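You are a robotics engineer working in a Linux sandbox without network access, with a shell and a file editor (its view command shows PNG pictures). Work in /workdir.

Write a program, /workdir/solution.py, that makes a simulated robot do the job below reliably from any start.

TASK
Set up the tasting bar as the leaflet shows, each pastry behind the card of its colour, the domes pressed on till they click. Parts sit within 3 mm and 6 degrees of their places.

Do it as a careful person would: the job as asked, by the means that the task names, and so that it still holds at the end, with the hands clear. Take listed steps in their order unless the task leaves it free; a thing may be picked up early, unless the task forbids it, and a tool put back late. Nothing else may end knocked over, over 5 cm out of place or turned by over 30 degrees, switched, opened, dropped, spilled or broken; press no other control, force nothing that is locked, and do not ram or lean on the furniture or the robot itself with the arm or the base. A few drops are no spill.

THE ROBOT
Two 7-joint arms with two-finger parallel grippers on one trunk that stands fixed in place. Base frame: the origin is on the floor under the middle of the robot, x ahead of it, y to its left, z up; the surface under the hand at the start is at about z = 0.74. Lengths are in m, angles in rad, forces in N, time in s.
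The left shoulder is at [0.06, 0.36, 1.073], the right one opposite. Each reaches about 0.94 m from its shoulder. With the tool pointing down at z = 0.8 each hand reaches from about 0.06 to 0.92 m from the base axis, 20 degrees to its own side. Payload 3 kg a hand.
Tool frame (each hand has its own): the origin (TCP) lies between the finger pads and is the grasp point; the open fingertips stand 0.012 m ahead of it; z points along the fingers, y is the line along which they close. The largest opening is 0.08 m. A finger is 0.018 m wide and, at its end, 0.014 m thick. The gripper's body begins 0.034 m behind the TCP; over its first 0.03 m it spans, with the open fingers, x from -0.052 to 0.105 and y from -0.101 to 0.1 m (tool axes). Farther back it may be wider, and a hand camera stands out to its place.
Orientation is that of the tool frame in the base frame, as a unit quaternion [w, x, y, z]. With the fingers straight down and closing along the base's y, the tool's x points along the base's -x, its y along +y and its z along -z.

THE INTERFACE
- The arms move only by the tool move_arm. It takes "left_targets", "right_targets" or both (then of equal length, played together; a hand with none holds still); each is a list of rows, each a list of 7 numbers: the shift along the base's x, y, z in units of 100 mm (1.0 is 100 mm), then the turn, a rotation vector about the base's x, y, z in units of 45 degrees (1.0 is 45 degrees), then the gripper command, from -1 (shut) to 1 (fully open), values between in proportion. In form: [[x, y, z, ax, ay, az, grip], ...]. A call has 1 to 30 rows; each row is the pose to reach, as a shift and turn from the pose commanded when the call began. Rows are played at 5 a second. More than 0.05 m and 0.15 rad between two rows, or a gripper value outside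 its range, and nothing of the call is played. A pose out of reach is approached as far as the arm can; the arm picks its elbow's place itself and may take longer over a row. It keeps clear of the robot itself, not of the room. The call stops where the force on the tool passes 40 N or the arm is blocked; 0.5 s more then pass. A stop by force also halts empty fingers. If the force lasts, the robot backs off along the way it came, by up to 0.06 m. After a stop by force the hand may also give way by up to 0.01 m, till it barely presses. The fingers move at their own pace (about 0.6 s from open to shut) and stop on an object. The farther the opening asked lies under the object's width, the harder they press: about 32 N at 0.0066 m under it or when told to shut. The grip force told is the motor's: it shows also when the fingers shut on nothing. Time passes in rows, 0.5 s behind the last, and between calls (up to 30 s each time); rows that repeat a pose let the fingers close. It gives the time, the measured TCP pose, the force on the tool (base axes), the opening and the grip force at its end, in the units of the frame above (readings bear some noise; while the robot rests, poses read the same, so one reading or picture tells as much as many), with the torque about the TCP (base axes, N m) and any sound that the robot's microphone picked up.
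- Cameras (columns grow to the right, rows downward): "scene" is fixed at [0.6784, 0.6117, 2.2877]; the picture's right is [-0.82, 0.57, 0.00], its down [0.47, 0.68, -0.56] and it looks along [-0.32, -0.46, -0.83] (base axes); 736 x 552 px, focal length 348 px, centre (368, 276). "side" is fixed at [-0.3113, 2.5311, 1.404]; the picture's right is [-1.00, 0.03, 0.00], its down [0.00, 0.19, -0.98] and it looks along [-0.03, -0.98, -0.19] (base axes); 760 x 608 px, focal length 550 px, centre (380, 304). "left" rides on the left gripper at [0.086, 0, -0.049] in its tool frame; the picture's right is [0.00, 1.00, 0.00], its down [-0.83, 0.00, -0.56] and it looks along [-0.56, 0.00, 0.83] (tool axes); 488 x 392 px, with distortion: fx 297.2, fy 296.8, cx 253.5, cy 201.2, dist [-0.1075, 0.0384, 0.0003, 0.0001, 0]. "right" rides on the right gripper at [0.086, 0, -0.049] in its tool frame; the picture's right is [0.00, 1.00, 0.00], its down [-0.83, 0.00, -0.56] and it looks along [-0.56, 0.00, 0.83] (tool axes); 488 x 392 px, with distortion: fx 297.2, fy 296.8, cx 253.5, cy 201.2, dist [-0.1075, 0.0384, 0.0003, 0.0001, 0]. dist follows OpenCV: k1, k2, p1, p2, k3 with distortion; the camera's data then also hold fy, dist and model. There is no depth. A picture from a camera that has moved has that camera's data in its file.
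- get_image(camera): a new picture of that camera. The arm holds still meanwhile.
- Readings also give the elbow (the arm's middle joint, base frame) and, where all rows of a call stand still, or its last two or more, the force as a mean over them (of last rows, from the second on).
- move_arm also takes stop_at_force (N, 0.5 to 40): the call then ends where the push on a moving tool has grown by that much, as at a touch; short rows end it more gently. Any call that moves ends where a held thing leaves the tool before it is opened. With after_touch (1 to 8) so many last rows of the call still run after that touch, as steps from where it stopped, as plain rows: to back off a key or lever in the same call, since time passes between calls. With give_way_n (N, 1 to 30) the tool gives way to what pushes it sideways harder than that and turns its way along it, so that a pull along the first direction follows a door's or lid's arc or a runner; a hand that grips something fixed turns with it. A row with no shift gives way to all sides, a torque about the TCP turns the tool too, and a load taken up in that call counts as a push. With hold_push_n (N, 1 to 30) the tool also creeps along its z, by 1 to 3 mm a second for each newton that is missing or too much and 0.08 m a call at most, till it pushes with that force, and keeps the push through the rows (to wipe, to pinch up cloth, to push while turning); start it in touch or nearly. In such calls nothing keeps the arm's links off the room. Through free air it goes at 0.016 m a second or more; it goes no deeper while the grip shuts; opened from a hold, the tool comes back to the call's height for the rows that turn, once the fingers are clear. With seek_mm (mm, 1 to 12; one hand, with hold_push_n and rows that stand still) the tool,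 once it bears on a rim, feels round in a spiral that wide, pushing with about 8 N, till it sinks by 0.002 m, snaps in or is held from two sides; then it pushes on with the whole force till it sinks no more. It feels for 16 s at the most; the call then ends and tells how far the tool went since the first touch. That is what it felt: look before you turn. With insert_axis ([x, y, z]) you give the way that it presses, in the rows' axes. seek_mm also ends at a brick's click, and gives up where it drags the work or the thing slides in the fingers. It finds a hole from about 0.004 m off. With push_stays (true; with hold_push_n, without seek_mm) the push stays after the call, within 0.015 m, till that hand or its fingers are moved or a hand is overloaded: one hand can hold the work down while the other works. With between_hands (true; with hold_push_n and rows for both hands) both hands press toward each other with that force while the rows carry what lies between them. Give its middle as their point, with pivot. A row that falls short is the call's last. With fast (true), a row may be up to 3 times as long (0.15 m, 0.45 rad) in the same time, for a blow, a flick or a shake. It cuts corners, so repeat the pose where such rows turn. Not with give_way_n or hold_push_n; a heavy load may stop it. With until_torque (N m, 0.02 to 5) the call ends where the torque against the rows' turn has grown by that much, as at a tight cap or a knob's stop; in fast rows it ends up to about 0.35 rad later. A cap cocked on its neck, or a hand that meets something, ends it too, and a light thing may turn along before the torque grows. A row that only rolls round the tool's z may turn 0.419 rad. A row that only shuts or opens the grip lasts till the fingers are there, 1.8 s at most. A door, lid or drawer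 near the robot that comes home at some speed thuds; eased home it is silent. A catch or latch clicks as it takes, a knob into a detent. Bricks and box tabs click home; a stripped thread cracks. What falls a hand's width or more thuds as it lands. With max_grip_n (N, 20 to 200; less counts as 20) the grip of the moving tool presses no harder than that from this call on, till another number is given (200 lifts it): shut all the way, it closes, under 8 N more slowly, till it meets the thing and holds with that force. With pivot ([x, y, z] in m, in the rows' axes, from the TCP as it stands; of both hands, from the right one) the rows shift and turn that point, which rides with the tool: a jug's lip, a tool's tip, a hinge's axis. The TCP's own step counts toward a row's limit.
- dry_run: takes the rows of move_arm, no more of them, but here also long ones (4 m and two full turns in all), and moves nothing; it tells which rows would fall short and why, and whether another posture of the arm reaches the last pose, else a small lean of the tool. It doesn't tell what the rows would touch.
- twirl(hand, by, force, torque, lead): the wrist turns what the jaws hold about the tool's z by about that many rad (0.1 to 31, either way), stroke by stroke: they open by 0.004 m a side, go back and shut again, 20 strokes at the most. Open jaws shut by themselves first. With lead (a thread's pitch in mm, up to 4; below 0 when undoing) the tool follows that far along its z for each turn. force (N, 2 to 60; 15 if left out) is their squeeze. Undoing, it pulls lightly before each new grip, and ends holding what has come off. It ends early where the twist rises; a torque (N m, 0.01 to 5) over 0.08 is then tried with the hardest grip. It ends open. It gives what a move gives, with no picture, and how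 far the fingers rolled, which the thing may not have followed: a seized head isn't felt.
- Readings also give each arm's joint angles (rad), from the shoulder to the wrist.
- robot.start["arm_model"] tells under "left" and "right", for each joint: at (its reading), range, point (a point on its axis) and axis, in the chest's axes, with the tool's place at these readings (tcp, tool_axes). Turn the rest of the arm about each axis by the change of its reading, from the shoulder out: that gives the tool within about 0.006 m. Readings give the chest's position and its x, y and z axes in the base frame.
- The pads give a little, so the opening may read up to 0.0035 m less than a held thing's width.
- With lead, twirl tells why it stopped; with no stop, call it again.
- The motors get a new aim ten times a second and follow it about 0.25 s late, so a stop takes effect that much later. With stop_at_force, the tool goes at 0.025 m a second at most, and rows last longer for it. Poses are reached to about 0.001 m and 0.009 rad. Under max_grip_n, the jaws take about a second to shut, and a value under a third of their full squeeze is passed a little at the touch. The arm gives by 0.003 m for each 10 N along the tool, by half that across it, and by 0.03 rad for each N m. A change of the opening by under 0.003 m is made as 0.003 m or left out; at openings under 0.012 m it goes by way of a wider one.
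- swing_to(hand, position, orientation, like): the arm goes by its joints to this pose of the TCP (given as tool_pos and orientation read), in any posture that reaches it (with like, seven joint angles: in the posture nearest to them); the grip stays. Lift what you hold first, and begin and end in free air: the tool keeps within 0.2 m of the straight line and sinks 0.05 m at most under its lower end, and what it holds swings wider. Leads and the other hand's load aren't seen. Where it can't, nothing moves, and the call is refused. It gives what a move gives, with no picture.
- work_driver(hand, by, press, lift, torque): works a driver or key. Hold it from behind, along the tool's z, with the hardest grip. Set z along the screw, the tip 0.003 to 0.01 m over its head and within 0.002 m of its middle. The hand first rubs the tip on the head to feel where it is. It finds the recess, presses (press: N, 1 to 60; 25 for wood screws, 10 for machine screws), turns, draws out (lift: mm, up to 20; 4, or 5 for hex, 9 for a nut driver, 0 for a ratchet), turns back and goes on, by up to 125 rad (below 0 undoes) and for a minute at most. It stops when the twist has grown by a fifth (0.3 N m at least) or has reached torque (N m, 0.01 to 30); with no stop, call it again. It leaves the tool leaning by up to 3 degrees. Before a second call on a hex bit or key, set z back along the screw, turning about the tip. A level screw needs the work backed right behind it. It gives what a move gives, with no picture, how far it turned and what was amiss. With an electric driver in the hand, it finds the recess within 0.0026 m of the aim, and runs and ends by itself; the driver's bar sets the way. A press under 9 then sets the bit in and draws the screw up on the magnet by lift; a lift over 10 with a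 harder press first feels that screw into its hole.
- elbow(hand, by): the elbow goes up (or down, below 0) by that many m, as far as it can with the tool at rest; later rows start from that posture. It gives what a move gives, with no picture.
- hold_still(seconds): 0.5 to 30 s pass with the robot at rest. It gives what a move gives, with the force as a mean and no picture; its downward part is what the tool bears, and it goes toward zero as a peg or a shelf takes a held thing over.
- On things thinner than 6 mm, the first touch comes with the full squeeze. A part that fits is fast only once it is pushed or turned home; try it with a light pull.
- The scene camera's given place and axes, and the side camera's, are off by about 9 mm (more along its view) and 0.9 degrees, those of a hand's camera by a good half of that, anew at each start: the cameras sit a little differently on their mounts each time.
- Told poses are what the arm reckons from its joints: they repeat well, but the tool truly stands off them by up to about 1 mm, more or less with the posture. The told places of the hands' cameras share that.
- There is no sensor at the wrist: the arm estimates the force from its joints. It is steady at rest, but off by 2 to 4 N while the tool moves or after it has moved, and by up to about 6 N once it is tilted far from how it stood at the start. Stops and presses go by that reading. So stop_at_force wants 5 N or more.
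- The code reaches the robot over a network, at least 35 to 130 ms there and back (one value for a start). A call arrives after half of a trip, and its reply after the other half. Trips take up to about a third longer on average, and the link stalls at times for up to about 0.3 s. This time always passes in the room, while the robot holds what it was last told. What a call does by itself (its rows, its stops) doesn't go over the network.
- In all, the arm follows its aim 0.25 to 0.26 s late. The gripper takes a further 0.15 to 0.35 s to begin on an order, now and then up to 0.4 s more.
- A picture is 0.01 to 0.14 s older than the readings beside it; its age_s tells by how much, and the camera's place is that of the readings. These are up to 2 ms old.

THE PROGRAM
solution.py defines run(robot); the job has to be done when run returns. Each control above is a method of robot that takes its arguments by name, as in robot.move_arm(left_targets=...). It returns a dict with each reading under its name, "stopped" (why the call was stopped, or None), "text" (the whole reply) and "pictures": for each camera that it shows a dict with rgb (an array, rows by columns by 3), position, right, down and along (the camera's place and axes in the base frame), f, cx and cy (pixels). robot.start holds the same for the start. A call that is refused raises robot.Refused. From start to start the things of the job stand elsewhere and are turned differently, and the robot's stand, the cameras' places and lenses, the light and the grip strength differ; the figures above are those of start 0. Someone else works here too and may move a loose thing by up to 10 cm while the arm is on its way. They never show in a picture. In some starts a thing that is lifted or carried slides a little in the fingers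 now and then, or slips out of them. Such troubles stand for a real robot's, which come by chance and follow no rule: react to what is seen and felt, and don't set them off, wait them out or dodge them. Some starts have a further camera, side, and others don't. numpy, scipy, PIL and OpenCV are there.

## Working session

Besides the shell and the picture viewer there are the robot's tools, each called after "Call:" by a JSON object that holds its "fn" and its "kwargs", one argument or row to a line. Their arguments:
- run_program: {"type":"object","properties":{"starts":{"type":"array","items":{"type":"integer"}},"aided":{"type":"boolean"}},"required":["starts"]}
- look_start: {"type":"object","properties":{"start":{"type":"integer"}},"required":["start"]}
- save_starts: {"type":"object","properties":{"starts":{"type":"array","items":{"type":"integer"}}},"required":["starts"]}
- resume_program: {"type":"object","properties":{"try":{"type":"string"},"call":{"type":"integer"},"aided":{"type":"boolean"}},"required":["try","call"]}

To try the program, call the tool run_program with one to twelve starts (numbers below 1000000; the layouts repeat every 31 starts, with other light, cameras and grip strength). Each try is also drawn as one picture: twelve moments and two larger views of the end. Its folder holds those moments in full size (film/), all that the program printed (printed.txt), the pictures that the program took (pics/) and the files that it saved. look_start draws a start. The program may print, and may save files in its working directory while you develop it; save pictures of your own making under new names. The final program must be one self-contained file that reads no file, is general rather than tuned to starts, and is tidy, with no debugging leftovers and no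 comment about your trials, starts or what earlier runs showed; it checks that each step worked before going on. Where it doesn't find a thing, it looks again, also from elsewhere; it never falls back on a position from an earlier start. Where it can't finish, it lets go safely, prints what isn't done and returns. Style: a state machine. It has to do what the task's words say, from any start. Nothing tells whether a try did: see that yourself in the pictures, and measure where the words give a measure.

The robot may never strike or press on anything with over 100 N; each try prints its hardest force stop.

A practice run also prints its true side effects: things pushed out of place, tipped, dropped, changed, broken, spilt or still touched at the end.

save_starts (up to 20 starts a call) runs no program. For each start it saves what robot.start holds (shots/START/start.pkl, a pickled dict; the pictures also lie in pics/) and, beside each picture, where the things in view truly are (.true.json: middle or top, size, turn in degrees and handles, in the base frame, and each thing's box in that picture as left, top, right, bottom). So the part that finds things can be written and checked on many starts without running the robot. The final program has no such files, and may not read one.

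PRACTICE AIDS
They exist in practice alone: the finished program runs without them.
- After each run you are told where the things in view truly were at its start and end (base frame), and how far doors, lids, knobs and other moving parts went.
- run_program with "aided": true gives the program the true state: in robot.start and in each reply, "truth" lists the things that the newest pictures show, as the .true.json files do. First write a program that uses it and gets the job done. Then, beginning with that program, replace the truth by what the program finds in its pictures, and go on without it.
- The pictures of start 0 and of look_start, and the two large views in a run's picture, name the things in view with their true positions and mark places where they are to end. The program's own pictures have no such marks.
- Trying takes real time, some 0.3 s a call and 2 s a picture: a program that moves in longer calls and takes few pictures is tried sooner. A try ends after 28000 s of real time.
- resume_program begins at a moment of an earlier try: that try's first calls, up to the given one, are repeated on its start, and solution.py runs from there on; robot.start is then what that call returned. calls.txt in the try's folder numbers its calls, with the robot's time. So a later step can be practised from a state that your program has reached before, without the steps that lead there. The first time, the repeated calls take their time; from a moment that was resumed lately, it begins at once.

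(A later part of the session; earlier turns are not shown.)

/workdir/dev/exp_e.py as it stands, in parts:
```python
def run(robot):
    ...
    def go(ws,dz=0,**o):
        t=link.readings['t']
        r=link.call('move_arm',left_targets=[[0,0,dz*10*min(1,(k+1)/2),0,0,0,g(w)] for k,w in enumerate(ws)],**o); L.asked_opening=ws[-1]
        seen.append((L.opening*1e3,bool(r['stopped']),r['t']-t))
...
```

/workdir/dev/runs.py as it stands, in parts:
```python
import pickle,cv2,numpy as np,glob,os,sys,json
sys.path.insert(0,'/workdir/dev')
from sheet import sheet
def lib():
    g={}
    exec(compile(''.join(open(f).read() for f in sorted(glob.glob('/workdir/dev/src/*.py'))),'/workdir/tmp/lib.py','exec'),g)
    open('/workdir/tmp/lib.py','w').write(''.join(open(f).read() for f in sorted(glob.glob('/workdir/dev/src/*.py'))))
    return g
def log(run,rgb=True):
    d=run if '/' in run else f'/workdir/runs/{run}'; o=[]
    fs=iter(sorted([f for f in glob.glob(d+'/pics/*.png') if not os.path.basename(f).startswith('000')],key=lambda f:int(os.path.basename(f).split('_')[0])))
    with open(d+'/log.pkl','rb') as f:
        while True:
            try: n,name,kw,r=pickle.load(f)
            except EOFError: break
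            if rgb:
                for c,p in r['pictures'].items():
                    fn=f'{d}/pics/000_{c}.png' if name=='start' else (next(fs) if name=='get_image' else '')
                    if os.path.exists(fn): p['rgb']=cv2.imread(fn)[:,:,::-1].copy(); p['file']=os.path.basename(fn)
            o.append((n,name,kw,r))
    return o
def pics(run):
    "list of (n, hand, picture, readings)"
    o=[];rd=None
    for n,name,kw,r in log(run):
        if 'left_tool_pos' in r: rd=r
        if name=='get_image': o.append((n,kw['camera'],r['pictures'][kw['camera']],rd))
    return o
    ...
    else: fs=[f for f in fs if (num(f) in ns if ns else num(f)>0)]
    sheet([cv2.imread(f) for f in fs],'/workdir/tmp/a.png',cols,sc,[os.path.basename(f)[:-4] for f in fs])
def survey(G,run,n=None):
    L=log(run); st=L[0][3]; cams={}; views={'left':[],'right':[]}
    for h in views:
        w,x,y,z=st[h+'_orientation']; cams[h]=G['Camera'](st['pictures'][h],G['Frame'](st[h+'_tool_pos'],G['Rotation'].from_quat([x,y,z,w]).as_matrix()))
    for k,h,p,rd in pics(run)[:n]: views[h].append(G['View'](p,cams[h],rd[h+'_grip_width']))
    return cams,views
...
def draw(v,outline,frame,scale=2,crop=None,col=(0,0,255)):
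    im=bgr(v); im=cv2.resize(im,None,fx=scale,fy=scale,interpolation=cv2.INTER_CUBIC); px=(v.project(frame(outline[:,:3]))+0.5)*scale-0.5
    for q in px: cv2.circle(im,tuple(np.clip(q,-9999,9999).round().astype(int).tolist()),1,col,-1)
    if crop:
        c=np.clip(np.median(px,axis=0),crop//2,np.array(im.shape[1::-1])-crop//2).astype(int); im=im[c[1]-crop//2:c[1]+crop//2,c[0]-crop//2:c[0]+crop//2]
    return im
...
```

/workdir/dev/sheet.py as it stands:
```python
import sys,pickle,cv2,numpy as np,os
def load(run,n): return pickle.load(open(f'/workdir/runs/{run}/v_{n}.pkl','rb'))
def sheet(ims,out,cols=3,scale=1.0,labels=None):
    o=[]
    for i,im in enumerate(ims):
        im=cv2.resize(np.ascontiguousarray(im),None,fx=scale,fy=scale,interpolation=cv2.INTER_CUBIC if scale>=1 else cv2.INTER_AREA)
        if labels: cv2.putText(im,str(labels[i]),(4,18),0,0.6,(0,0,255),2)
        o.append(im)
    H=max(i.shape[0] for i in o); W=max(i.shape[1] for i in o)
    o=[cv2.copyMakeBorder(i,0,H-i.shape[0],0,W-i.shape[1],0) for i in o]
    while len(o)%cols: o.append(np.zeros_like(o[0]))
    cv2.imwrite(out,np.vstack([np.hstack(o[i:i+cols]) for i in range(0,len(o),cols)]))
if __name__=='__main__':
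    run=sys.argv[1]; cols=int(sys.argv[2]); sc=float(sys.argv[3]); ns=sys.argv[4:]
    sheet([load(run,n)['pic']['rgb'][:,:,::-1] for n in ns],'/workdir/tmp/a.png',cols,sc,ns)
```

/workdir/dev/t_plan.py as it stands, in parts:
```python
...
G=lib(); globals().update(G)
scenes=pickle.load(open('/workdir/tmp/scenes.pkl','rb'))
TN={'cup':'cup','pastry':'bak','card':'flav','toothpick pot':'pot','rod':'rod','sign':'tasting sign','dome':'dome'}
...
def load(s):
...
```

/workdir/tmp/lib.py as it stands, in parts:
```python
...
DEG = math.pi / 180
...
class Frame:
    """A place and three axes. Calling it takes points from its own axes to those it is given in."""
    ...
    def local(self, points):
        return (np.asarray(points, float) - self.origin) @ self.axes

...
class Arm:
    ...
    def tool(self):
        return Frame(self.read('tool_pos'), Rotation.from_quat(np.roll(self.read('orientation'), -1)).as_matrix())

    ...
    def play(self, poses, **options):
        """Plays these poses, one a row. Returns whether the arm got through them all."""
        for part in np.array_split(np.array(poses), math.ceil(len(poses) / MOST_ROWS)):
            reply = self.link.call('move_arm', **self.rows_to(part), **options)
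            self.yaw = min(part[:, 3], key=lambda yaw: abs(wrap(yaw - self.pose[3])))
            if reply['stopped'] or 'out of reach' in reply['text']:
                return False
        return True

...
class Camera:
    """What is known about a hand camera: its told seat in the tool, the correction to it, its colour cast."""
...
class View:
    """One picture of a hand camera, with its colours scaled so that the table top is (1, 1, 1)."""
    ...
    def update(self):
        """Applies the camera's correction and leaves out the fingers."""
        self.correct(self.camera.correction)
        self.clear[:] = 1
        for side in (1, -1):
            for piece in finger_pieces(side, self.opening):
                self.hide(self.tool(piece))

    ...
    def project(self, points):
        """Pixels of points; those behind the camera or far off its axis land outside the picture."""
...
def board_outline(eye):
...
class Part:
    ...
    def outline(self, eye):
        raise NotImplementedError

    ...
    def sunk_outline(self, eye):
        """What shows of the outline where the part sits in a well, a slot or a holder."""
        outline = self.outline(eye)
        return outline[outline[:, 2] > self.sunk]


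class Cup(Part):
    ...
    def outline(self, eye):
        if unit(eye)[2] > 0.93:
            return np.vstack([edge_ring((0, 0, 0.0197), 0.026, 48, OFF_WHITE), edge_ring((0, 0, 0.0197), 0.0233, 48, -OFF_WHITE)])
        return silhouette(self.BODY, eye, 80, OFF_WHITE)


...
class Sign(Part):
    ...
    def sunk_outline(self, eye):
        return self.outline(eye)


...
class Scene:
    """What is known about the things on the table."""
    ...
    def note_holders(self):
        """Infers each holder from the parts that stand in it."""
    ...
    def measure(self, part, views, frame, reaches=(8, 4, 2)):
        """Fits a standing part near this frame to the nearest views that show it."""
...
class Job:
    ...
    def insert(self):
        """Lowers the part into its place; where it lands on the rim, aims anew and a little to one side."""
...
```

View /workdir/runs/022_start0/film.png

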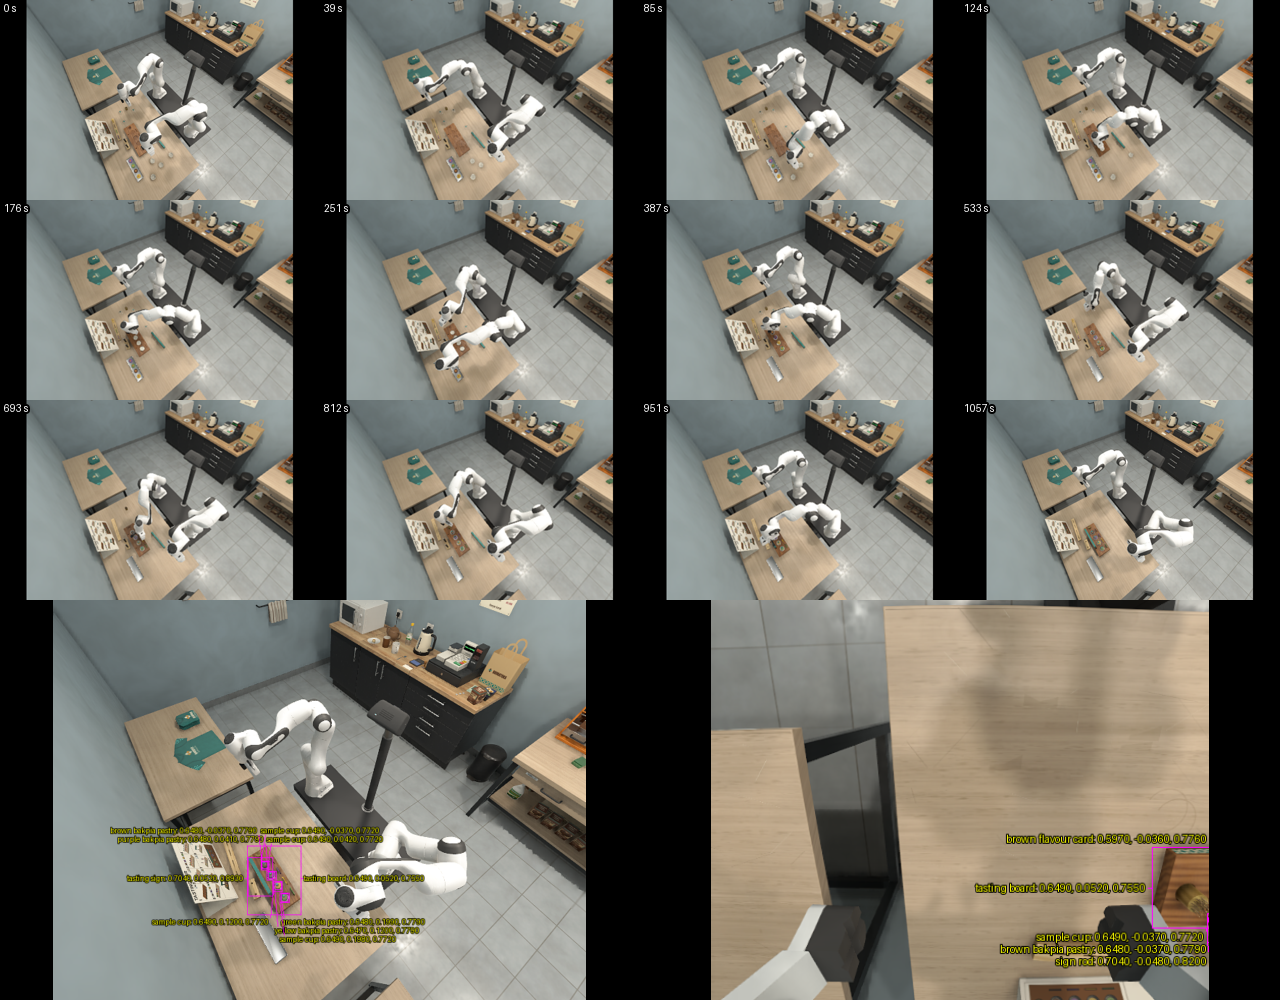

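```bash
cd /workdir && cat > dev/reach.py <<'E'
"reach.py RUN.. : kinds of dry_run / out-of-reach texts"
import sys,re,collections; sys.path.insert(0,'/workdir/dev')
from runs import *
for run in sys.argv[1:]:
    c=collections.Counter(); ex={}; rd=None
    for n,name,kw,r in log(run,False):
        if 'left_tool_pos' in r: rd=r
        t=r.get('text','')
        if name=='dry_run' and 'every row' not in t or name=='move_arm' and ('out of reach' in t or r['stopped'] and 'as much as was asked' not in r['stopped']):
            h='left' if 'left_targets' in kw else 'right'
            l=t if name=='dry_run' else r['stopped'] or [l for l in t.split('\n') if 'out of reach' in l][0]
            why=tuple(sorted(set(re.findall(r'joint \d at its end|stretched|itself|left the tool|limit|blocked|too near|folded',l))))
            k=(name,h,why); c[k]+=1; ex.setdefault(k,[]).append(n)
            if c[k]==1: print(n,l[:260].replace('\n',' '))
    for k,v in c.items(): print(run,k,v,ex[k][:12])
E
python3 dev/reach.py 022_start0 022_start6 022_start1; grep -n "!!" runs/022_start6/trace.txt | cut -c1-140
```

```text
379 left hand would fall short: row 2, 3 (row 2: the arm would meet the other arm; short by 0.599 m and 0.314 rad; no clear posture reaches the last pose from here; it does with the tool turned by [0.0, -0.524, 0.0] rad about the base axes)
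619 left hand would fall short: row 3, 4 (row 3: joint 7 at its end (1 is at the shoulder); short by 0.032 m and 0.244 rad; another posture of the arm reaches the last pose)
635 right hand would fall short: row 3, 4 (row 3: joint 7 at its end (1 is at the shoulder); short by 0.032 m and 0.244 rad; another posture of the arm reaches the last pose)
690 right hand would fall short: row 2, 3 (row 2: the arm would meet the other arm; short by 0.325 m and 0.768 rad; another posture of the arm reaches the last pose)
022_start0 ('dry_run', 'left', ()) 4 [379, 381, 383, 764]
022_start0 ('dry_run', 'left', ('joint 7 at its end',)) 1 [619]
022_start0 ('dry_run', 'right', ('joint 7 at its end',)) 2 [635, 780]
022_start0 ('dry_run', 'right', ()) 1 [690]
502 stopped in row 6 (right hand): the held thing left the tool; the commanded pose is now the measured one
767 right hand would fall short: row 4, 5 (row 4: joint 7 at its end (1 is at the shoulder); short by 0.012 m and 0.576 rad; another posture of the arm reaches the last pose)
823 right hand would fall short: row 2, 3 (row 2: the arm would meet the other arm; short by 0.012 m and 0.0 rad; no clear posture reaches the last pose from here; it does with the tool turned by [0.262, 0.052, 0.0] rad about the base axes)
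856 left hand would fall short: row 2, 3 (row 2: the arm would meet the other arm; short by 0.059 m and 0.017 rad; no clear posture reaches the last pose from here)
881 left hand would fall short: row 3, 4 (row 3: joint 7 at its end (1 is at the shoulder); short by 0.033 m and 0.244 rad; another posture of the arm reaches the last pose)
022_start6 ('move_arm', 'right', ('left the tool',)) 1 [502]
022_start6 ('dry_run', 'right', ('joint 7 at its end',)) 6 [767, 768, 897, 1045, 1137, 1229]
022_start6 ('dry_run', 'right', ()) 28 [823, 825, 827, 829, 831, 833, 835, 971, 973, 975, 977, 979]
022_start6 ('dry_run', 'left', ()) 15 [856, 860, 861, 1004, 1008, 1009, 1029, 1096, 1100, 1101, 1121, 1188]
022_start6 ('dry_run', 'left', ('joint 7 at its end',)) 1 [881]
183 stopped in row 10 (left hand): the held thing left the tool; the commanded pose is now the measured one
404 left hand out of reach, approached as far as the arm can: row 6 (row 6: joint 1, 2 at its end (1 is at the shoulder); short by 0.005 m and 0.0 rad)
411 left hand would fall short: row 1 (row 1: joint 1 at its end (1 is at the shoulder); short by 0.004 m and 0.0 rad; another posture of the arm reaches the last pose)
448 left hand would fall short: row 2, 3 (row 2: joint 3, 7 at its end (1 is at the shoulder); short by 0.117 m and 0.82 rad; another posture of the arm reaches the last pose)
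464 right hand would fall short: row 3, 4 (row 3: joint 3, 7 at its end (1 is at the shoulder); short by 0.119 m and 0.838 rad; another posture of the arm reaches the last pose)
626 left hand would fall short: row 3, 4 (row 3: joint 7 at its end (1 is at the shoulder); short by 0.028 m and 0.419 rad; another posture of the arm reaches the last pose)
762 right hand would fall short: row 2, 3 (row 2: joint 1 at its end (1 is at the shoulder); short by 0.062 m and 0.0 rad; another posture of the arm reaches the last pose)
780 stopped in row 14 (right hand): the held thing left the tool; the commanded pose is now the measured one
998 right hand out of reach, approached as far as the arm can: row 5 (row 5: joint 1, 7 at its end (1 is at the shoulder); short by 0.005 m and 0.0 rad)
1801 right hand out of reach, approached as far as the arm can: row 2 (row 2: joint 1 at its end (1 is at the shoulder); short by 0.004 m and 0.0 rad)
2400 right hand would fall short: row 3, 4 (row 3: joint 7 at its end (1 is at the shoulder); short by 0.041 m and 1.99 rad; another posture of the arm reaches the last pose)
022_start1 ('move_arm', 'left', ('left the tool',)) 3 [183, 251, 3863]
022_start1 ('move_arm', 'left', ()) 12 [404, 405, 406, 407, 478, 479, 480, 481, 554, 555, 556, 557]
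022_start1 ('dry_run', 'left', ('joint 1 at its end',)) 23 [411, 415, 416, 417, 491, 492, 493, 567, 568, 569, 3641, 3643]
022_start1 ('dry_run', 'left', ()) 25 [448, 524, 600, 1825, 1851, 2190, 2322, 2348, 2427, 2523, 2619, 2722]
022_start1 ('dry_run', 'right', ()) 67 [464, 540, 616, 764, 1147, 1412, 1414, 1424, 1728, 1730, 1732, 1740]
022_start1 ('dry_run', 'left', ('joint 7 at its end',)) 8 [626, 673, 674, 675, 676, 677, 678, 679]
022_start1 ('dry_run', 'right', ('joint 1 at its end',)) 185 [762, 766, 768, 770, 772, 774, 846, 848, 850, 852, 854, 856]
022_start1 ('move_arm', 'right', ('left the tool',)) 2 [780, 3397]
022_start1 ('move_arm', 'right', ()) 12 [998, 999, 1000, 1802, 1803, 1804, 2296, 2297, 2298, 2299, 2300, 2301]
022_start1 ('move_arm', 'right', ('joint 1 at its end',)) 20 [1801, 1842, 1861, 2290, 2291, 2292, 2293, 2294, 2295, 2326, 2339, 2358]
022_start1 ('dry_run', 'right', ('joint 7 at its end',)) 10 [2400, 2401, 2505, 2601, 2602, 3139, 3140, 3339, 3556, 3557]
133:431 566 insert > PUT_BACK green_card r left13.1 !!does not go in
144:500 654 carry > SURVEY yellow_card r H(-1.3,0.9 p-1.0 0.55 37) !!slipped out
177:637 813 insert > PUT_BACK brown_card r left13.9 !!does not go in
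179:642 813 carry > PUT_BACK brown_card r !!no way to its place
181:642 813 carry > PUT_BACK brown_card r !!no way to its place
183:642 813 carry > PUT_BACK brown_card r !!no way to its place
189:653 829 check > SURVEY brown_card r M(-1.5,0.5 0.32 32) !!did not stay where it was set down
192:707 910 approach > SURVEY brown_card l M(0.1,4.1 0.56 33) M(-4.2,3.7 0.57 33) M(-2.4,6.2 0.57 33) !!not where it was
195:765 981 approach > CHOOSE green_card r !!the hand did not get over it
197:767 981 approach > CHOOSE yellow_card r !!the hand did not get over it
217:822 1054 carry > PUT_BACK rod r H(0.7,-0.9 p0.2 1.00 82) H(0.7,-0.8 p0.2 1.00 82) H(0.7,-0.8 p0.2 1.00 82) H(0.7,-0.7 p0.2 1.00 82) H(0.
227:903 1151 approach > SURVEY brown_card r M(-0.3,1.4 0.47 28) !!not where it was
232:970 1231 carry > PUT_BACK rod r H(-0.1,-0.1 p-0.2 0.97 83) H(-0.1,-0.2 p-0.2 0.94 81) H(-0.1,-0.1 p-0.2 0.93 80) H(-0.2,-0.2 p-0.2 0.94 
244:1062 1335 carry > PUT_BACK rod r H(0.2,-0.1 p0.1 0.80 66) H(0.2,-0.2 p0.1 0.77 63) H(0.3,-0.3 p0.1 0.80 66) H(0.2,-0.2 p0.1 0.83 68) H(0
256:1154 1434 carry > PUT_BACK rod r H(0.5,-0.6 p0.2 0.98 80) H(0.4,-0.6 p0.2 0.98 79) H(0.5,-0.6 p0.2 0.98 80) H(0.4,-0.7 p0.2 0.95 77) H(0
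```

```bash
cd /workdir && cat > dev/joints.py <<'E'
import sys; sys.path.insert(0,'/workdir/dev')
from runs import *
run=sys.argv[1]; a,b,st=map(int,sys.argv[2:5]); L=log(run,False)
if a==0: 
    m=L[0][3]['arm_model']
    for h in m: print(h,{k:np.round(v,4).tolist() for k,v in m[h].items()})
for n,c,kw,r in L:
    if a<=n<=b and n%st==0 and 'left_tool_pos' in r:
        print(n,*['%s %s e%s @%s'%(h[0],' '.join('%.2f'%x for x in r[h+'_joint angles']),' '.join('%.2f'%x for x in r[h+'_elbow']),' '.join('%.2f'%x for x in r[h+'_tool_pos'])) for h in ('left','right')],sep=' | ')
E
python3 dev/joints.py 022_start0 0 420 26; echo; python3 dev/joints.py 022_start0 375 382 1;echo;  python3 dev/joints.py 022_start1 340 412 8
```

```text
375 | l 0.46 -0.49 -0.64 2.30 -0.30 1.53 -0.03 e-0.00 0.44 1.38 @0.42 0.48 1.12 | r 0.93 0.95 -0.38 1.19 0.35 1.07 0.53 e0.26 -0.14 1.20 @0.65 0.12 0.87
377 | l 0.46 -0.49 -0.64 2.30 -0.30 1.53 -0.03 e-0.00 0.44 1.38 @0.42 0.48 1.12 | r 0.93 0.89 -0.39 1.17 0.33 1.15 0.54 e0.26 -0.14 1.21 @0.65 0.12 0.92
378 | l 0.46 -0.49 -0.64 2.30 -0.30 1.53 -0.03 e-0.00 0.44 1.38 @0.42 0.48 1.12 | r 0.93 0.89 -0.39 1.17 0.33 1.15 0.54 e0.26 -0.14 1.21 @0.65 0.12 0.92
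380 | l 0.46 -0.49 -0.64 2.30 -0.30 1.53 -0.03 e-0.00 0.44 1.38 @0.42 0.48 1.12 | r 0.93 0.84 -0.39 1.12 0.30 1.24 0.55 e0.26 -0.15 1.23 @0.65 0.12 0.97
382 | l 0.46 -0.49 -0.64 2.30 -0.30 1.53 -0.03 e-0.00 0.44 1.38 @0.42 0.48 1.12 | r 0.91 0.81 -0.39 1.04 0.29 1.35 0.56 e0.26 -0.16 1.24 @0.65 0.12 1.02

344 | l 2.27 -1.39 -1.77 1.98 -1.30 1.01 -0.56 e0.32 0.55 1.11 @0.62 0.12 0.86 | r 1.24 -1.15 -1.03 2.22 -0.78 1.93 0.51 e0.04 -0.64 1.24 @0.42 -0.48 1.12
352 | l 2.27 -1.39 -1.76 1.99 -1.29 1.02 -0.56 e0.32 0.55 1.12 @0.62 0.12 0.86 | r 1.24 -1.15 -1.03 2.22 -0.78 1.93 0.51 e0.04 -0.64 1.24 @0.42 -0.48 1.12
360 | l 2.83 -1.64 -1.88 0.73 -1.20 1.01 -0.55 e0.38 0.38 1.03 @0.88 0.23 0.77 | r 1.24 -1.15 -1.03 2.22 -0.78 1.93 0.51 e0.04 -0.64 1.24 @0.42 -0.48 1.12
368 | l 2.69 -1.43 -1.88 1.72 -1.40 0.91 -0.19 e0.38 0.43 1.09 @0.62 -0.04 0.81 | r 1.24 -1.15 -1.03 2.22 -0.77 1.93 0.51 e0.04 -0.64 1.24 @0.42 -0.48 1.12
384 | l 2.74 -1.32 -1.86 1.17 -1.22 1.41 -0.70 e0.38 0.41 1.13 @0.79 0.16 0.89 | r 1.24 -1.15 -1.03 2.22 -0.77 1.93 0.51 e0.04 -0.64 1.24 @0.42 -0.48 1.12
408 | l 2.81 -1.54 -1.76 0.88 -1.36 1.10 -0.18 e0.39 0.39 1.07 @0.88 0.17 0.86 | r 1.24 -1.15 -1.03 2.22 -0.77 1.93 0.51 e0.04 -0.64 1.24 @0.42 -0.48 1.12Traceback (most recent call last):
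  File "/workdir/dev/joints.py", line 6, in <module>
    for h in m: print(h,{k:np.round(v,4).tolist() for k,v in m[h].items()})
                           ~~~~~~~~^^^^^
    return _wrapfunc(a, 'round', decimals=decimals, out=out)
    return _wrapit(obj, method, *args, **kwds)
    result = getattr(arr, method)(*args, **kwds)
numpy._core._exceptions._UFuncOutputCastingError: Cannot cast ufunc 'multiply' output from dtype('float64') to dtype('bool') with casting rule 'same_kind'
```

```bash
cd /workdir && sed -i 's/for k,v in m\[h\].items()})/for k,v in m[h].items() if k in ("range","at")})/' dev/joints.py; python3 dev/joints.py 022_start0 0 420 22; echo; python3 dev/joints.py 022_start6 818 824 2;echo;  python3 dev/joints.py 022_start1 1 345 15 | cut -d'|' -f1,2
```

```text
left {'at': [0.0597, 0.0161, 0.0714, 2.0717, -0.0014, 1.0535, 0.1318], 'range': [[-2.8623, 2.8623], [-1.7279, 1.7279], [-2.8623, 2.8623], [0.1047, 3.0369], [-2.8623, 2.8623], [-0.576, 3.1241], [-3.6477, 2.0769]]}
right {'at': [0.1096, -0.1874, 0.0871, 2.2609, 0.0199, 1.0657, 0.186], 'range': [[-2.8623, 2.8623], [-1.7279, 1.7279], [-2.8623, 2.8623], [0.1047, 3.0369], [-2.8623, 2.8623], [-0.576, 3.1241], [-3.6477, 2.0769]]}
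0 | l 0.06 0.02 0.07 2.07 -0.00 1.05 0.13 e0.15 0.35 1.39 @0.61 0.29 1.06 | r 0.11 -0.19 0.09 2.26 0.02 1.07 0.19 e0.08 -0.35 1.40 @0.54 -0.26 1.08
22 | l 0.54 0.39 0.01 1.71 0.18 1.09 1.25 e0.23 0.26 1.33 @0.60 -0.00 1.00 | r -0.08 -0.40 -0.18 2.31 -0.13 1.48 -0.21 e0.01 -0.37 1.40 @0.42 -0.48 1.12
66 | l 0.49 0.65 -0.22 1.97 0.26 0.55 0.10 e0.29 0.25 1.28 @0.65 0.20 0.79 | r 0.23 -0.43 -0.45 2.30 -0.22 1.50 -0.11 e0.00 -0.41 1.39 @0.42 -0.48 1.12
88 | l 0.57 0.70 -0.19 1.85 0.22 0.60 0.24 e0.29 0.23 1.26 @0.65 0.12 0.79 | r 0.23 -0.43 -0.45 2.30 -0.22 1.50 -0.11 e0.00 -0.41 1.39 @0.42 -0.48 1.12
110 | l 0.66 0.77 -0.17 1.71 0.19 0.68 0.38 e0.29 0.20 1.24 @0.65 0.04 0.79 | r 0.23 -0.43 -0.45 2.30 -0.22 1.50 -0.11 e0.00 -0.41 1.39 @0.42 -0.48 1.12
132 | l 0.67 0.93 -0.14 1.39 0.34 0.94 0.88 e0.30 0.18 1.20 @0.65 -0.04 0.79 | r 0.23 -0.43 -0.44 2.30 -0.22 1.50 -0.11 e0.00 -0.41 1.39 @0.42 -0.48 1.12
176 | l 0.15 0.95 -0.21 0.82 0.32 1.50 0.94 e0.36 0.33 1.19 @0.82 0.29 0.99 | r 0.63 0.42 -0.25 1.36 0.14 1.45 0.55 e0.23 -0.26 1.33 @0.66 -0.07 1.12
198 | l 0.28 1.13 -0.30 1.12 0.34 0.94 1.17 e0.37 0.30 1.14 @0.82 0.29 0.77 | r 0.57 -0.54 -0.72 2.29 -0.35 1.55 0.03 e-0.00 -0.46 1.38 @0.42 -0.48 1.12
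220 | l 0.33 1.16 -0.27 1.03 0.29 0.98 1.11 e0.37 0.28 1.12 @0.82 0.23 0.77 | r 0.57 -0.54 -0.72 2.29 -0.35 1.55 0.03 e-0.00 -0.46 1.38 @0.42 -0.48 1.12
242 | l 0.10 1.11 -0.26 1.13 0.29 0.94 0.68 e0.38 0.35 1.14 @0.82 0.41 0.77 | r 0.57 -0.54 -0.72 2.30 -0.35 1.55 0.03 e-0.00 -0.46 1.38 @0.42 -0.48 1.12
286 | l 0.94 0.54 -0.18 2.19 0.22 0.44 1.45 e0.21 0.18 1.30 @0.47 -0.01 0.78 | r 0.57 -0.54 -0.72 2.30 -0.35 1.55 0.03 e-0.00 -0.46 1.38 @0.42 -0.48 1.12
308 | l 0.78 0.83 -0.23 1.51 0.24 0.82 1.33 e0.28 0.17 1.23 @0.65 -0.04 0.82 | r 0.57 -0.54 -0.72 2.30 -0.35 1.55 0.03 e-0.00 -0.46 1.38 @0.42 -0.48 1.12
330 | l 0.46 -0.49 -0.64 2.30 -0.30 1.53 -0.02 e-0.00 0.44 1.38 @0.42 0.48 1.12 | r 0.93 0.87 -0.43 1.48 0.42 0.90 0.36 e0.26 -0.15 1.22 @0.65 0.04 0.83
352 | l 0.46 -0.49 -0.64 2.30 -0.30 1.53 -0.03 e-0.00 0.44 1.38 @0.42 0.48 1.12 | r 0.42 0.68 -0.47 2.01 0.55 0.58 -0.43 e0.31 -0.29 1.27 @0.65 -0.40 0.78
374 | l 0.46 -0.49 -0.64 2.30 -0.30 1.53 -0.03 e-0.00 0.44 1.38 @0.42 0.48 1.12 | r 0.92 1.04 -0.37 1.17 0.38 0.99 0.51 e0.27 -0.13 1.17 @0.65 0.12 0.82
396 | l 0.46 -0.49 -0.64 2.30 -0.30 1.53 -0.03 e-0.00 0.44 1.38 @0.42 0.48 1.12 | r 0.85 1.04 -0.21 0.98 0.34 1.01 -0.80 e0.28 -0.14 1.16 @0.65 0.20 0.88
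418 | l 0.46 -0.49 -0.64 2.30 -0.30 1.53 -0.03 e-0.00 0.44 1.38 @0.42 0.48 1.12 | r 0.22 0.93 -0.07 1.48 0.00 0.58 -2.83 e0.36 -0.30 1.20 @0.79 -0.25 0.78

820 | l 1.60 0.83 -2.16 2.28 0.47 1.62 -0.84 e0.12 0.16 1.32 @0.42 0.48 1.12 | r 0.27 0.98 0.21 1.11 -0.21 1.06 1.02 e0.35 -0.26 1.18 @0.77 -0.06 0.86

45 | l 0.26 -0.44 -0.47 2.31 -0.23 1.50 -0.10 e0.00 0.41 1.39 @0.42 0.48 1.12 
60 | l 0.26 -0.44 -0.47 2.31 -0.23 1.50 -0.10 e0.00 0.41 1.39 @0.42 0.48 1.12 
75 | l 0.28 -0.44 -0.49 2.30 -0.24 1.51 -0.09 e0.00 0.42 1.39 @0.42 0.48 1.12 
90 | l 0.68 0.32 -0.19 1.76 -0.13 1.10 -1.37 e0.21 0.26 1.35 @0.63 0.08 1.03 
105 | l 0.61 -0.56 -0.75 2.29 -0.37 1.56 0.05 e-0.00 0.47 1.37 @0.42 0.48 1.12 
120 | l 0.61 -0.56 -0.75 2.29 -0.37 1.56 0.05 e-0.00 0.47 1.37 @0.42 0.48 1.12 
135 | l 0.57 0.48 -0.62 2.51 0.60 0.49 -0.58 e0.26 0.29 1.32 @0.47 0.43 0.77 
180 | l 0.37 0.72 -0.68 2.03 0.74 0.66 -0.29 e0.32 0.32 1.27 @0.61 0.54 0.79 
255 | l 1.20 -1.10 -1.02 2.23 -0.75 1.89 0.48 e0.03 0.63 1.26 @0.42 0.48 1.12 
270 | l 2.59 -1.13 -1.53 1.66 -1.25 1.70 -0.81 e0.35 0.44 1.21 @0.63 0.08 1.03 
285 | l 1.36 -1.34 -1.01 2.20 -0.87 2.08 0.64 e0.07 0.67 1.19 @0.42 0.48 1.12 
300 | l 1.36 -1.34 -1.01 2.20 -0.87 2.07 0.63 e0.07 0.66 1.19 @0.42 0.48 1.12 
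315 | l 2.08 -1.43 -1.87 2.02 -1.57 1.24 -0.29 e0.28 0.60 1.09 @0.62 0.28 0.76 
345 | l 2.29 -1.43 -1.84 1.97 -1.35 0.95 -0.56 e0.33 0.55 1.10 @0.62 0.12 0.81 
```

```bash
cd /workdir && sed -n '100,176p' runs/022_start6/trace.txt | cut -c1-150 | sed 's/ > [A-Z_]*//; s/_card r//' | awk '/insert/{printf " %s",$NF; next} {printf "\n%s",$0}' | cut -c1-160
```

```text
344 468 release dome l
346 468 check dome l B(0.1,0.7 0.98 152) M(0.2,-0.5 1.00 40)
347 468 choose green cost 6 yaw -0>-2 pitch -10 Seat
347 479 approach green M(-2.0,-0.5 0.98 59)
353 488 grasp green M(-0.6,-0.4 0.71 42) H(-0.6,-0.4 p-1.1 0.75 44)
360 493 carry green
362 496 aim green H(-0.5,-0.5 p-0.8 0.67 37) B(0.2,0.6 0.97 116) H(-1.0,-0.9 p-4.6 0.85 46) B(-0.2,0.8 0.92 59) left10.3
370 502 aim green H(-0.6,-0.6 p-1.1 0.69 37) B(0.1,1.0 0.90 57) left10.4
375 507 aim green H(-0.2,-1.9 p0.2 0.82 36) B(0.2,0.7 0.98 62) left12.0
380 512 aim green H(-0.0,0.2 p-0.0 0.86 38) B(0.0,0.8 0.98 63) left12.7
385 516 aim green H(0.1,0.0 p0.0 0.82 36) B(-0.0,0.5 0.98 63) left13.6
390 521 aim green H(0.1,-0.0 p0.1 0.89 39) B(0.1,0.7 0.97 62) left12.9
395 526 aim green H(0.2,-0.1 p0.1 0.82 36) B(0.1,0.7 0.98 63) left12.9
400 531 aim green H(0.2,0.0 p0.1 0.89 39) B(-0.1,0.7 0.97 61) left12.4
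405 536 aim green H(0.1,-0.1 p0.0 0.82 36) B(0.3,0.5 0.98 62) left12.9
410 540 aim green H(0.3,-0.1 p0.2 0.86 38) B(0.2,0.7 0.95 59) left13.4
415 545 aim green H(0.2,-0.1 p0.1 0.84 37) B(0.2,0.5 0.98 64) left11.6
420 550 aim green H(0.4,-0.1 p0.2 0.84 37) B(-0.1,0.7 0.98 64) left13.0
425 555 aim green H(0.2,-0.3 p0.2 0.82 36) B(0.0,1.0 0.95 61) left13.3
430 560 aim green H(0.3,-0.3 p0.2 0.80 35) B(0.2,0.7 0.98 63) in
436 566 put_back green
436 570 carry green
438 574 aim green H(0.2,0.3 p0.1 0.86 38) H(0.1,0.1 p0.1 0.82 36) left1.2
444 580 release green
446 580 check green M(-3.5,0.4 0.95 57) M(-7.7,-0.3 0.34 20)
447 635 survey green Rdo(0.3,-1.4 0.99 156) Rdo(0.5,0.8 0.98 154) Rdo(0.5,1.2 1.00 154) Rdo(0.9,-0.2 0.99 154) missing 
489 635 choose yellow cost 7 yaw 0>-2 pitch -10 Seat
489 642 approach yellow M(-2.3,1.2 0.97 58)
493 651 grasp yellow M(-1.1,0.0 0.95 56) H(-2.2,0.6 p-2.5 0.89 62)
500 654 carry yellow H(-1.3,0.9 p-1.0 0.55 37) !!slipped out
504 718 survey yellow Rdo(0.4,-1.5 0.97 153) Rdo(0.5,0.7 0.98 153) Rdo(0.4,1.2 0.92 130) Rdo(1.0,-0.3 1.00 155) missing 
555 718 choose brown cost 7 yaw 180>178 pitch 0 Seat
555 728 approach brown M(-0.2,-0.7 0.97 58) M(3.4,-0.6 0.74 45) M(1.9,-0.8 0.62 38) M(3.4,2.7 0.69 40) M(-3.2,2.1 0.71 41) M(1.7,2.9 0.
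559 737 grasp brown M(0.7,-0.3 0.82 37) H(-0.5,-0.6 p-0.3 0.61 27)
566 741 carry brown
568 744 aim brown H(-0.6,-0.5 p-0.3 0.66 29) B(-0.0,-0.2 0.82 79) H(-0.6,-0.1 p-0.3 0.57 25) B(-0.2,-1.1 0.96 27) left11.1
576 749 aim brown H(-0.6,0.4 p-0.2 0.42 19) B(-0.1,-1.0 0.96 22) left11.2
581 754 aim brown H(-0.6,-0.1 p-0.3 0.50 22) B(-0.2,-0.7 0.92 22) left11.0
586 759 aim brown H(-0.6,0.3 p-0.2 0.42 19) B(-0.2,-1.3 0.88 21) left11.2
591 764 aim brown H(-0.6,0.3 p-0.2 0.51 23) B(-0.3,-0.8 0.92 22) left11.9
596 769 aim brown H(-0.7,-0.4 p-0.4 0.59 26) B(-0.1,-0.6 0.90 26) left11.9
601 774 aim brown H(-0.8,0.0 p-0.4 0.52 23) B(-0.1,-0.8 0.88 22) left11.8
606 779 aim brown H(-0.7,-2.3 p-0.4 0.60 25) B(-0.3,-0.8 0.95 21) left12.9
611 784 aim brown H(0.0,0.2 p0.0 0.55 23) B(-0.4,-0.7 0.87 20) left14.1
616 788 aim brown H(-0.0,-0.1 p0.0 0.55 23) B(-0.3,-1.0 0.87 20) left14.4
621 793 aim brown H(-0.1,0.3 p0.0 0.70 30) B(-0.4,-0.4 0.93 27) left14.0
626 798 aim brown H(0.0,1.7 p0.1 0.52 23) B(-0.3,-0.9 0.83 20) left12.2
631 802 aim brown H(-0.2,-1.7 p-0.1 0.52 22) B(-0.2,-0.8 0.87 20) left13.9
636 807 aim brown H(-0.1,-0.3 p-0.0 0.56 23) B(-0.3,-0.9 0.92 22)
```

```bash
cd /workdir && grep -n "!!" runs/022_start1/trace.txt | grep -v "no way\|did not get" | cut -c1-190; sed -n '/^687/,$p' runs/022_start0/trace.txt | cut -c1-330
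```

```text
11:66 112 approach > SURVEY cup l !!not where it was
32:181 265 carry > SURVEY cup l H(0.1,0.6 p0.0 0.07 4) !!slipped out
37:249 360 carry > SURVEY cup l H(0.3,1.1 p-0.0 0.15 9) !!slipped out
73:402 579 grasp > SURVEY green_pastry l left25.0 !!the hand met something on its way down
78:476 689 grasp > SURVEY green_pastry l left8.5 !!the hand met something on its way down
83:552 806 grasp > SURVEY green_pastry l left22.9 !!the hand met something on its way down
136:777 1094 aim > SURVEY dome r H(0.2,0.7 p0.1 0.92 12) left4.9 H(0.0,0.0 p0.0 0.00 0) !!slipped out
162:996 1351 grasp > SURVEY dome r left34.6 !!the hand met something on its way down
275:1799 2293 grasp > SURVEY purple_card r left19.5 !!the hand met something on its way down
328:2041 2563 insert > PUT_BACK brown_card r left12.6 !!does not go in
358:2117 2646 insert > PUT_BACK brown_card r left12.3 !!does not go in
367:2132 2656 check > SURVEY brown_card r !!did not stay where it was set down
385:2288 2876 grasp > SURVEY purple_card r left21.6 !!the hand met something on its way down
389:2365 2946 approach > SURVEY brown_card r M(-0.0,-0.1 0.88 50) !!not where it was
447:2820 3532 grasp > SURVEY purple_card r left53.1 !!the hand met something on its way down
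483:2977 3691 insert > PUT_BACK green_card r left12.2 !!does not go in
491:2997 3713 check > SURVEY green_card r !!did not stay where it was set down
535:3395 4254 carry > SURVEY yellow_card r H(-2.5,-0.5 p-0.5 0.49 34) !!slipped out
554:3526 4441 check > SURVEY toothpick_pot r B(0.5,-0.7 0.92 49) !!is not in its place
592:3857 4877 grasp > SURVEY rod l M(1.1,-0.6 0.75 90) H(1.3,0.1 p0.5 0.46 37) !!slipped out
687 920 choose > APPROACH sign r cost 4 yaw 96>90 pitch 0 Seat
687 923 approach > CHOOSE sign r !!the hand did not get over it
690 923 choose > APPROACH sign l cost 5 yaw -84>-90 pitch 10 Seat
690 929 approach > GRASP sign l M(0.1,-3.4 0.95 185) M(0.1,-0.0 0.73 107)
694 938 grasp > CARRY sign l M(-0.5,2.1 0.89 106) H(-0.2,2.2 p0.5 0.97 90)
701 942 carry > AIM sign l
703 946 aim > INSERT sign l H(-0.0,0.5 p0.2 1.00 93) B(-0.0,-0.6 1.00 55) H(0.0,0.2 p0.1 1.00 93) B(-0.2,-0.5 0.98 53)
707 949 insert > RELEASE sign l
709 953 release > CHECK sign l
711 953 check > CHOOSE sign l B(-0.1,-0.2 1.00 55) M(-0.1,-1.2 0.91 182)
712 953 choose > SURVEY sign l cost 5 yaw -84>-90 pitch 10 Seat
712 1008 survey > SURVEY sign l Rsi(-1.1,0.3 0.63 401) Rdo(0.5,0.6 0.97 155) Rdo(0.5,0.6 0.97 153) Rdo(0.0,0.0 1.00 157) Rdo(0.3,-0.1 0.92 122) Rca(-1.8,-0.4 0.92 222) Rca(2.6,0.9 0.40 88) Rca(2.6,0.7 0.73 162) Rca(0.2,1.0 0.31 70) missing toothpick pot
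754 1050 survey > CHOOSE sign l Rsi(-1.1,0.4 0.69 533) Rdo(0.2,1.0 0.96 151) Rdo(0.4,0.7 0.98 154) Rdo(0.3,-0.2 0.92 143) Rdo(0.5,0.0 0.93 123) Rca(-2.0,-0.2 0.96 201) Rca(1.0,-1.3 0.61 134) Rca(2.5,0.7 0.73 163) Rca(2.9,-1.7 0.48 106) missing toothpick pot
786 1050 choose > FINISH sign l cost 5 yaw -84>-90 pitch 10 Seat
786 1057 finish > DONE sign l
```

```bash
cd /workdir && cat > dev/rv.py <<'E'
"Replay helpers for v2 logs: R=Run(name); R.view(n) = View of the get_image call n; R.scene(n) = scene as known before call n; R.state(n)"
import sys; sys.path.insert(0,'/workdir/dev')
from runs import *
G=lib(); globals().update(G)
class Run:
    def __init__(s,run):
        s.run=run; s.d=f'/workdir/runs/{run}'; s.L={}; s.rd={}; s.file={}; rd=None
        fs=iter(sorted([f for f in glob.glob(s.d+'/pics/*.png') if not os.path.basename(f).startswith('000')],key=lambda f:int(os.path.basename(f).split('_')[0])))
        for n,name,kw,r in log(run,False):
            if 'left_tool_pos' in r: rd=r
            s.L[n]=(name,kw,r); s.rd[n]=rd
            if name=='get_image': s.file[n]=next(fs,None)
        s.S=[]
        with open(s.d+'/scenes.pkl','rb') as f:
            while True:
                try: s.S.append(pickle.load(f))
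                except EOFError: break
        s.cams={}
        for h,c in s.S[-1]['cams'].items():
            cam=Camera.__new__(Camera); cam.seat=Frame(*c[0]); cam.correction=c[1]; cam.table_tint=c[2]; s.cams[h]=cam
    def view(s,n):
        name,kw,r=s.L[n]; h=kw['camera']; p=dict(r['pictures'][h]); p['rgb']=cv2.imread(s.file[n])[:,:,::-1].copy()
        return View(p,s.cams[h],s.rd[n][h+'_grip_width'])
    def state(s,n): return next(x for x in s.S if x['n0']<n<=x['n1'])
    def before(s,n): return s.S[max(0,s.S.index(s.state(n))-1)] if False else s.S[max(0,[i for i,x in enumerate(s.S) if x['n0']<n<=x['n1']][0]-1)]
    def scene(s,n,after=False):
        x=s.state(n) if after else s.before(n); sc=Scene(); F=lambda f:f and Frame(*f); sc.board=F(x['board']); sc.leaflet=F(x['leaflet'])
        for p,(f,k) in zip(sc.parts,x['parts']): p.frame=F(f); p.seat=None if k is None else sc.seats[k]
        sc.trodden=[np.array(f[0]) for f,k in s.S[0]['parts'] if f]; sc.note_holders(); return sc
    def looks(s,state=None,kind=None):
        names=[p.name for p in Scene().parts]
        return [n for n in s.file if n<=s.S[-1]['n1'] and (state is None or s.state(n)['state'] in state) and (kind is None or s.state(n)['part'] is not None and names[s.state(n)['part']] in kind)]
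    def truth(s,n,name): return [t for t in s.L[n][2].get('truth',[]) if name in t['name']]
def show(ims,cols,scale=1.0,labels=None): sheet(ims,'/workdir/tmp/a.png',cols,scale,labels or ['']*len(ims))
E
cat > tmp/c1.py <<'E'
import sys; sys.path.insert(0,'/workdir/dev')
from rv import *
R=Run('022_start6'); ims=[]; lab=[]
for n in [359,363,366,371,381,386,569,572]:
    n=min(R.file,key=lambda k:abs(k-n)); v=R.view(n); x=R.state(n); sc=R.scene(n); part=sc.parts[x['part']]; held=Frame(*x['held']); f=v.tool@held
    im=draw(v,part.outline(f.local(v.place)),f,2)
    for q in (v.project(sc.board(board_outline(sc.board.local(v.place))[:,:3]))+.5)*2-.5: cv2.circle(im,tuple(np.clip(q,-999,9999).round().astype(int).tolist()),1,(255,255,0),-1)
    ims.append(im[100:600,250:770]); lab.append(str(n))
    t=[t for t in R.truth(n,'flav') if part.flavour in t['name']]
    print(n,np.round(f((0,0,.018))*1e3,1),round(f.tilt/DEG,1),round(f.yaw/DEG,1),[(t['centre'],t['tilt'],t['yaw']) for t in t],'seat',np.round(sc.board(sc.seats[x['seat']].frame.origin)*1e3,1))
show(ims,4,.75,lab)
E
python3 tmp/c1.py
```

```text
360 [ 746.5 -227.4  797.6] 0.1 -87.7 [([0.746, -0.228, 0.798], 0, -90.0)] seat [580.1 103.8 758. ]
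363 [580.5 103.5 835.9] 0.1 -91.8 [([0.58, 0.103, 0.836], 0, -94.0)] seat [580.1 103.8 758. ]
366 [580.5 103.5 793.2] 0.1 -92.2 [([0.58, 0.103, 0.793], 0, -95.0)] seat [580.1 103.8 758. ]
371 [581.2 103.3 790.8] 0.0 -91.8 [([0.581, 0.103, 0.791], 0, -94.0)] seat [580.1 103.8 758. ]
381 [581.  102.5 792.8] 0.2 -91.9 [([0.581, 0.103, 0.791], 0, -94.0)] seat [580.1 103.8 758. ]
386 [581.6 105.3 793.6] 0.3 -91.9 [([0.581, 0.105, 0.792], 0, -94.0)] seat [580.1 103.8 758. ]
569 [ 572.9 -130.   836.2] 0.1 -91.7 [([0.573, -0.13, 0.836], 0, -88.0)] seat [ 572.5 -130.1  758. ]
572 [ 572.5 -129.8  793.4] 0.4 -91.7 [([0.573, -0.13, 0.793], 0, -88.0)] seat [ 572.5 -130.1  758. ]
```

View /workdir/tmp/a.png

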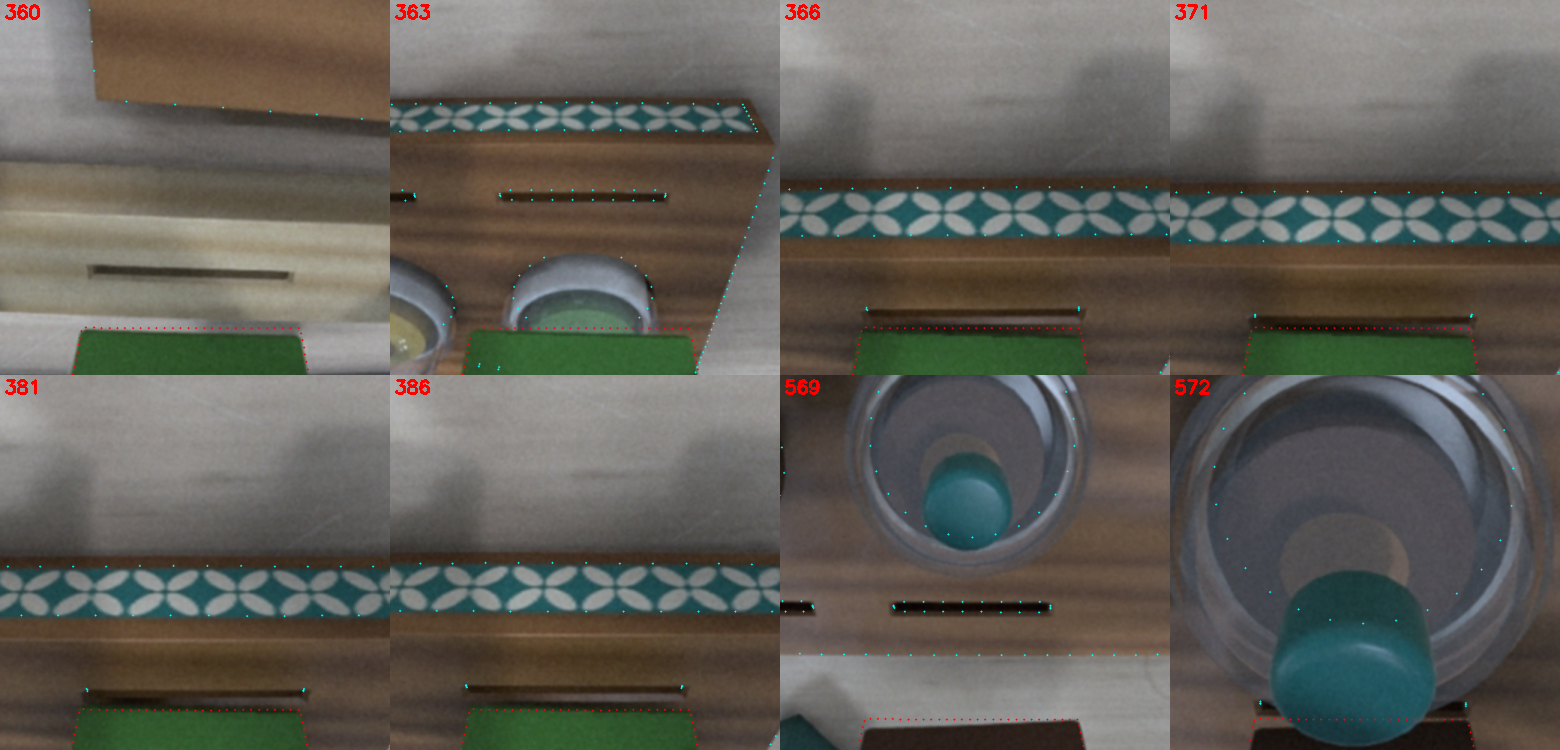

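```bash
cd /workdir && cat > tmp/c2.py <<'E'
import sys; sys.path.insert(0,'/workdir/dev')
from rv import *
ims=[]; lab=[]
for run in ('022_start6','022_start0'):
  R=Run(run); prev=None
  for n in R.looks(('approach','grasp'),('card',))[:9]:
    v=R.view(n); x=R.state(n); sc=R.scene(n); part=sc.parts[x['part']]
    t=[t for t in R.truth(n,'flav') if part.flavour in t['name']][0]
    if t['centre'][2]>.775: continue
    f=sc.measure(part,[v],part.frame)
    print(run,n,x['state'],part.flavour,np.round(f.frame.origin[:2]*1e3-np.array(t['centre'][:2])*1e3,1),'yaw %.1f'%(f.frame.yaw/DEG-t['yaw']),'%.2f'%f.share)
    if run=='022_start6':
        im=draw(v,part.sunk_outline(f.frame.local(v.place)),f.frame,3,600); ims.append(im[100:500]); lab.append(str(n))
show(ims,2,1.0,lab)
E
python3 tmp/c2.py
```

```text
022_start6 353 approach green [0.6 0.7] yaw -0.6 0.98
022_start6 356 grasp green [-0.   0.4] yaw 2.3 0.71
022_start6 493 approach yellow [ 0.7 -0.2] yaw -0.3 0.97
022_start6 496 grasp yellow [-0.5 -0.2] yaw -1.1 0.95
022_start6 559 approach brown [-0.8 -0.2] yaw -0.1 0.97
022_start6 562 grasp brown [-0.1 -0.6] yaw -4.2 0.82
022_start0 414 approach brown [-0.5  0.2] yaw 0.0 0.93
022_start0 417 grasp brown [-1.1  0.2] yaw -0.3 0.79
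022_start0 442 approach green [-0.3 -0.3] yaw -0.3 0.98
022_start0 445 grasp green [-1.4  0.2] yaw -0.2 0.79
022_start0 465 approach yellow [-0.8  0.2] yaw 1.2 0.92
022_start0 468 grasp yellow [-1.4  0.5] yaw -0.2 0.77
```

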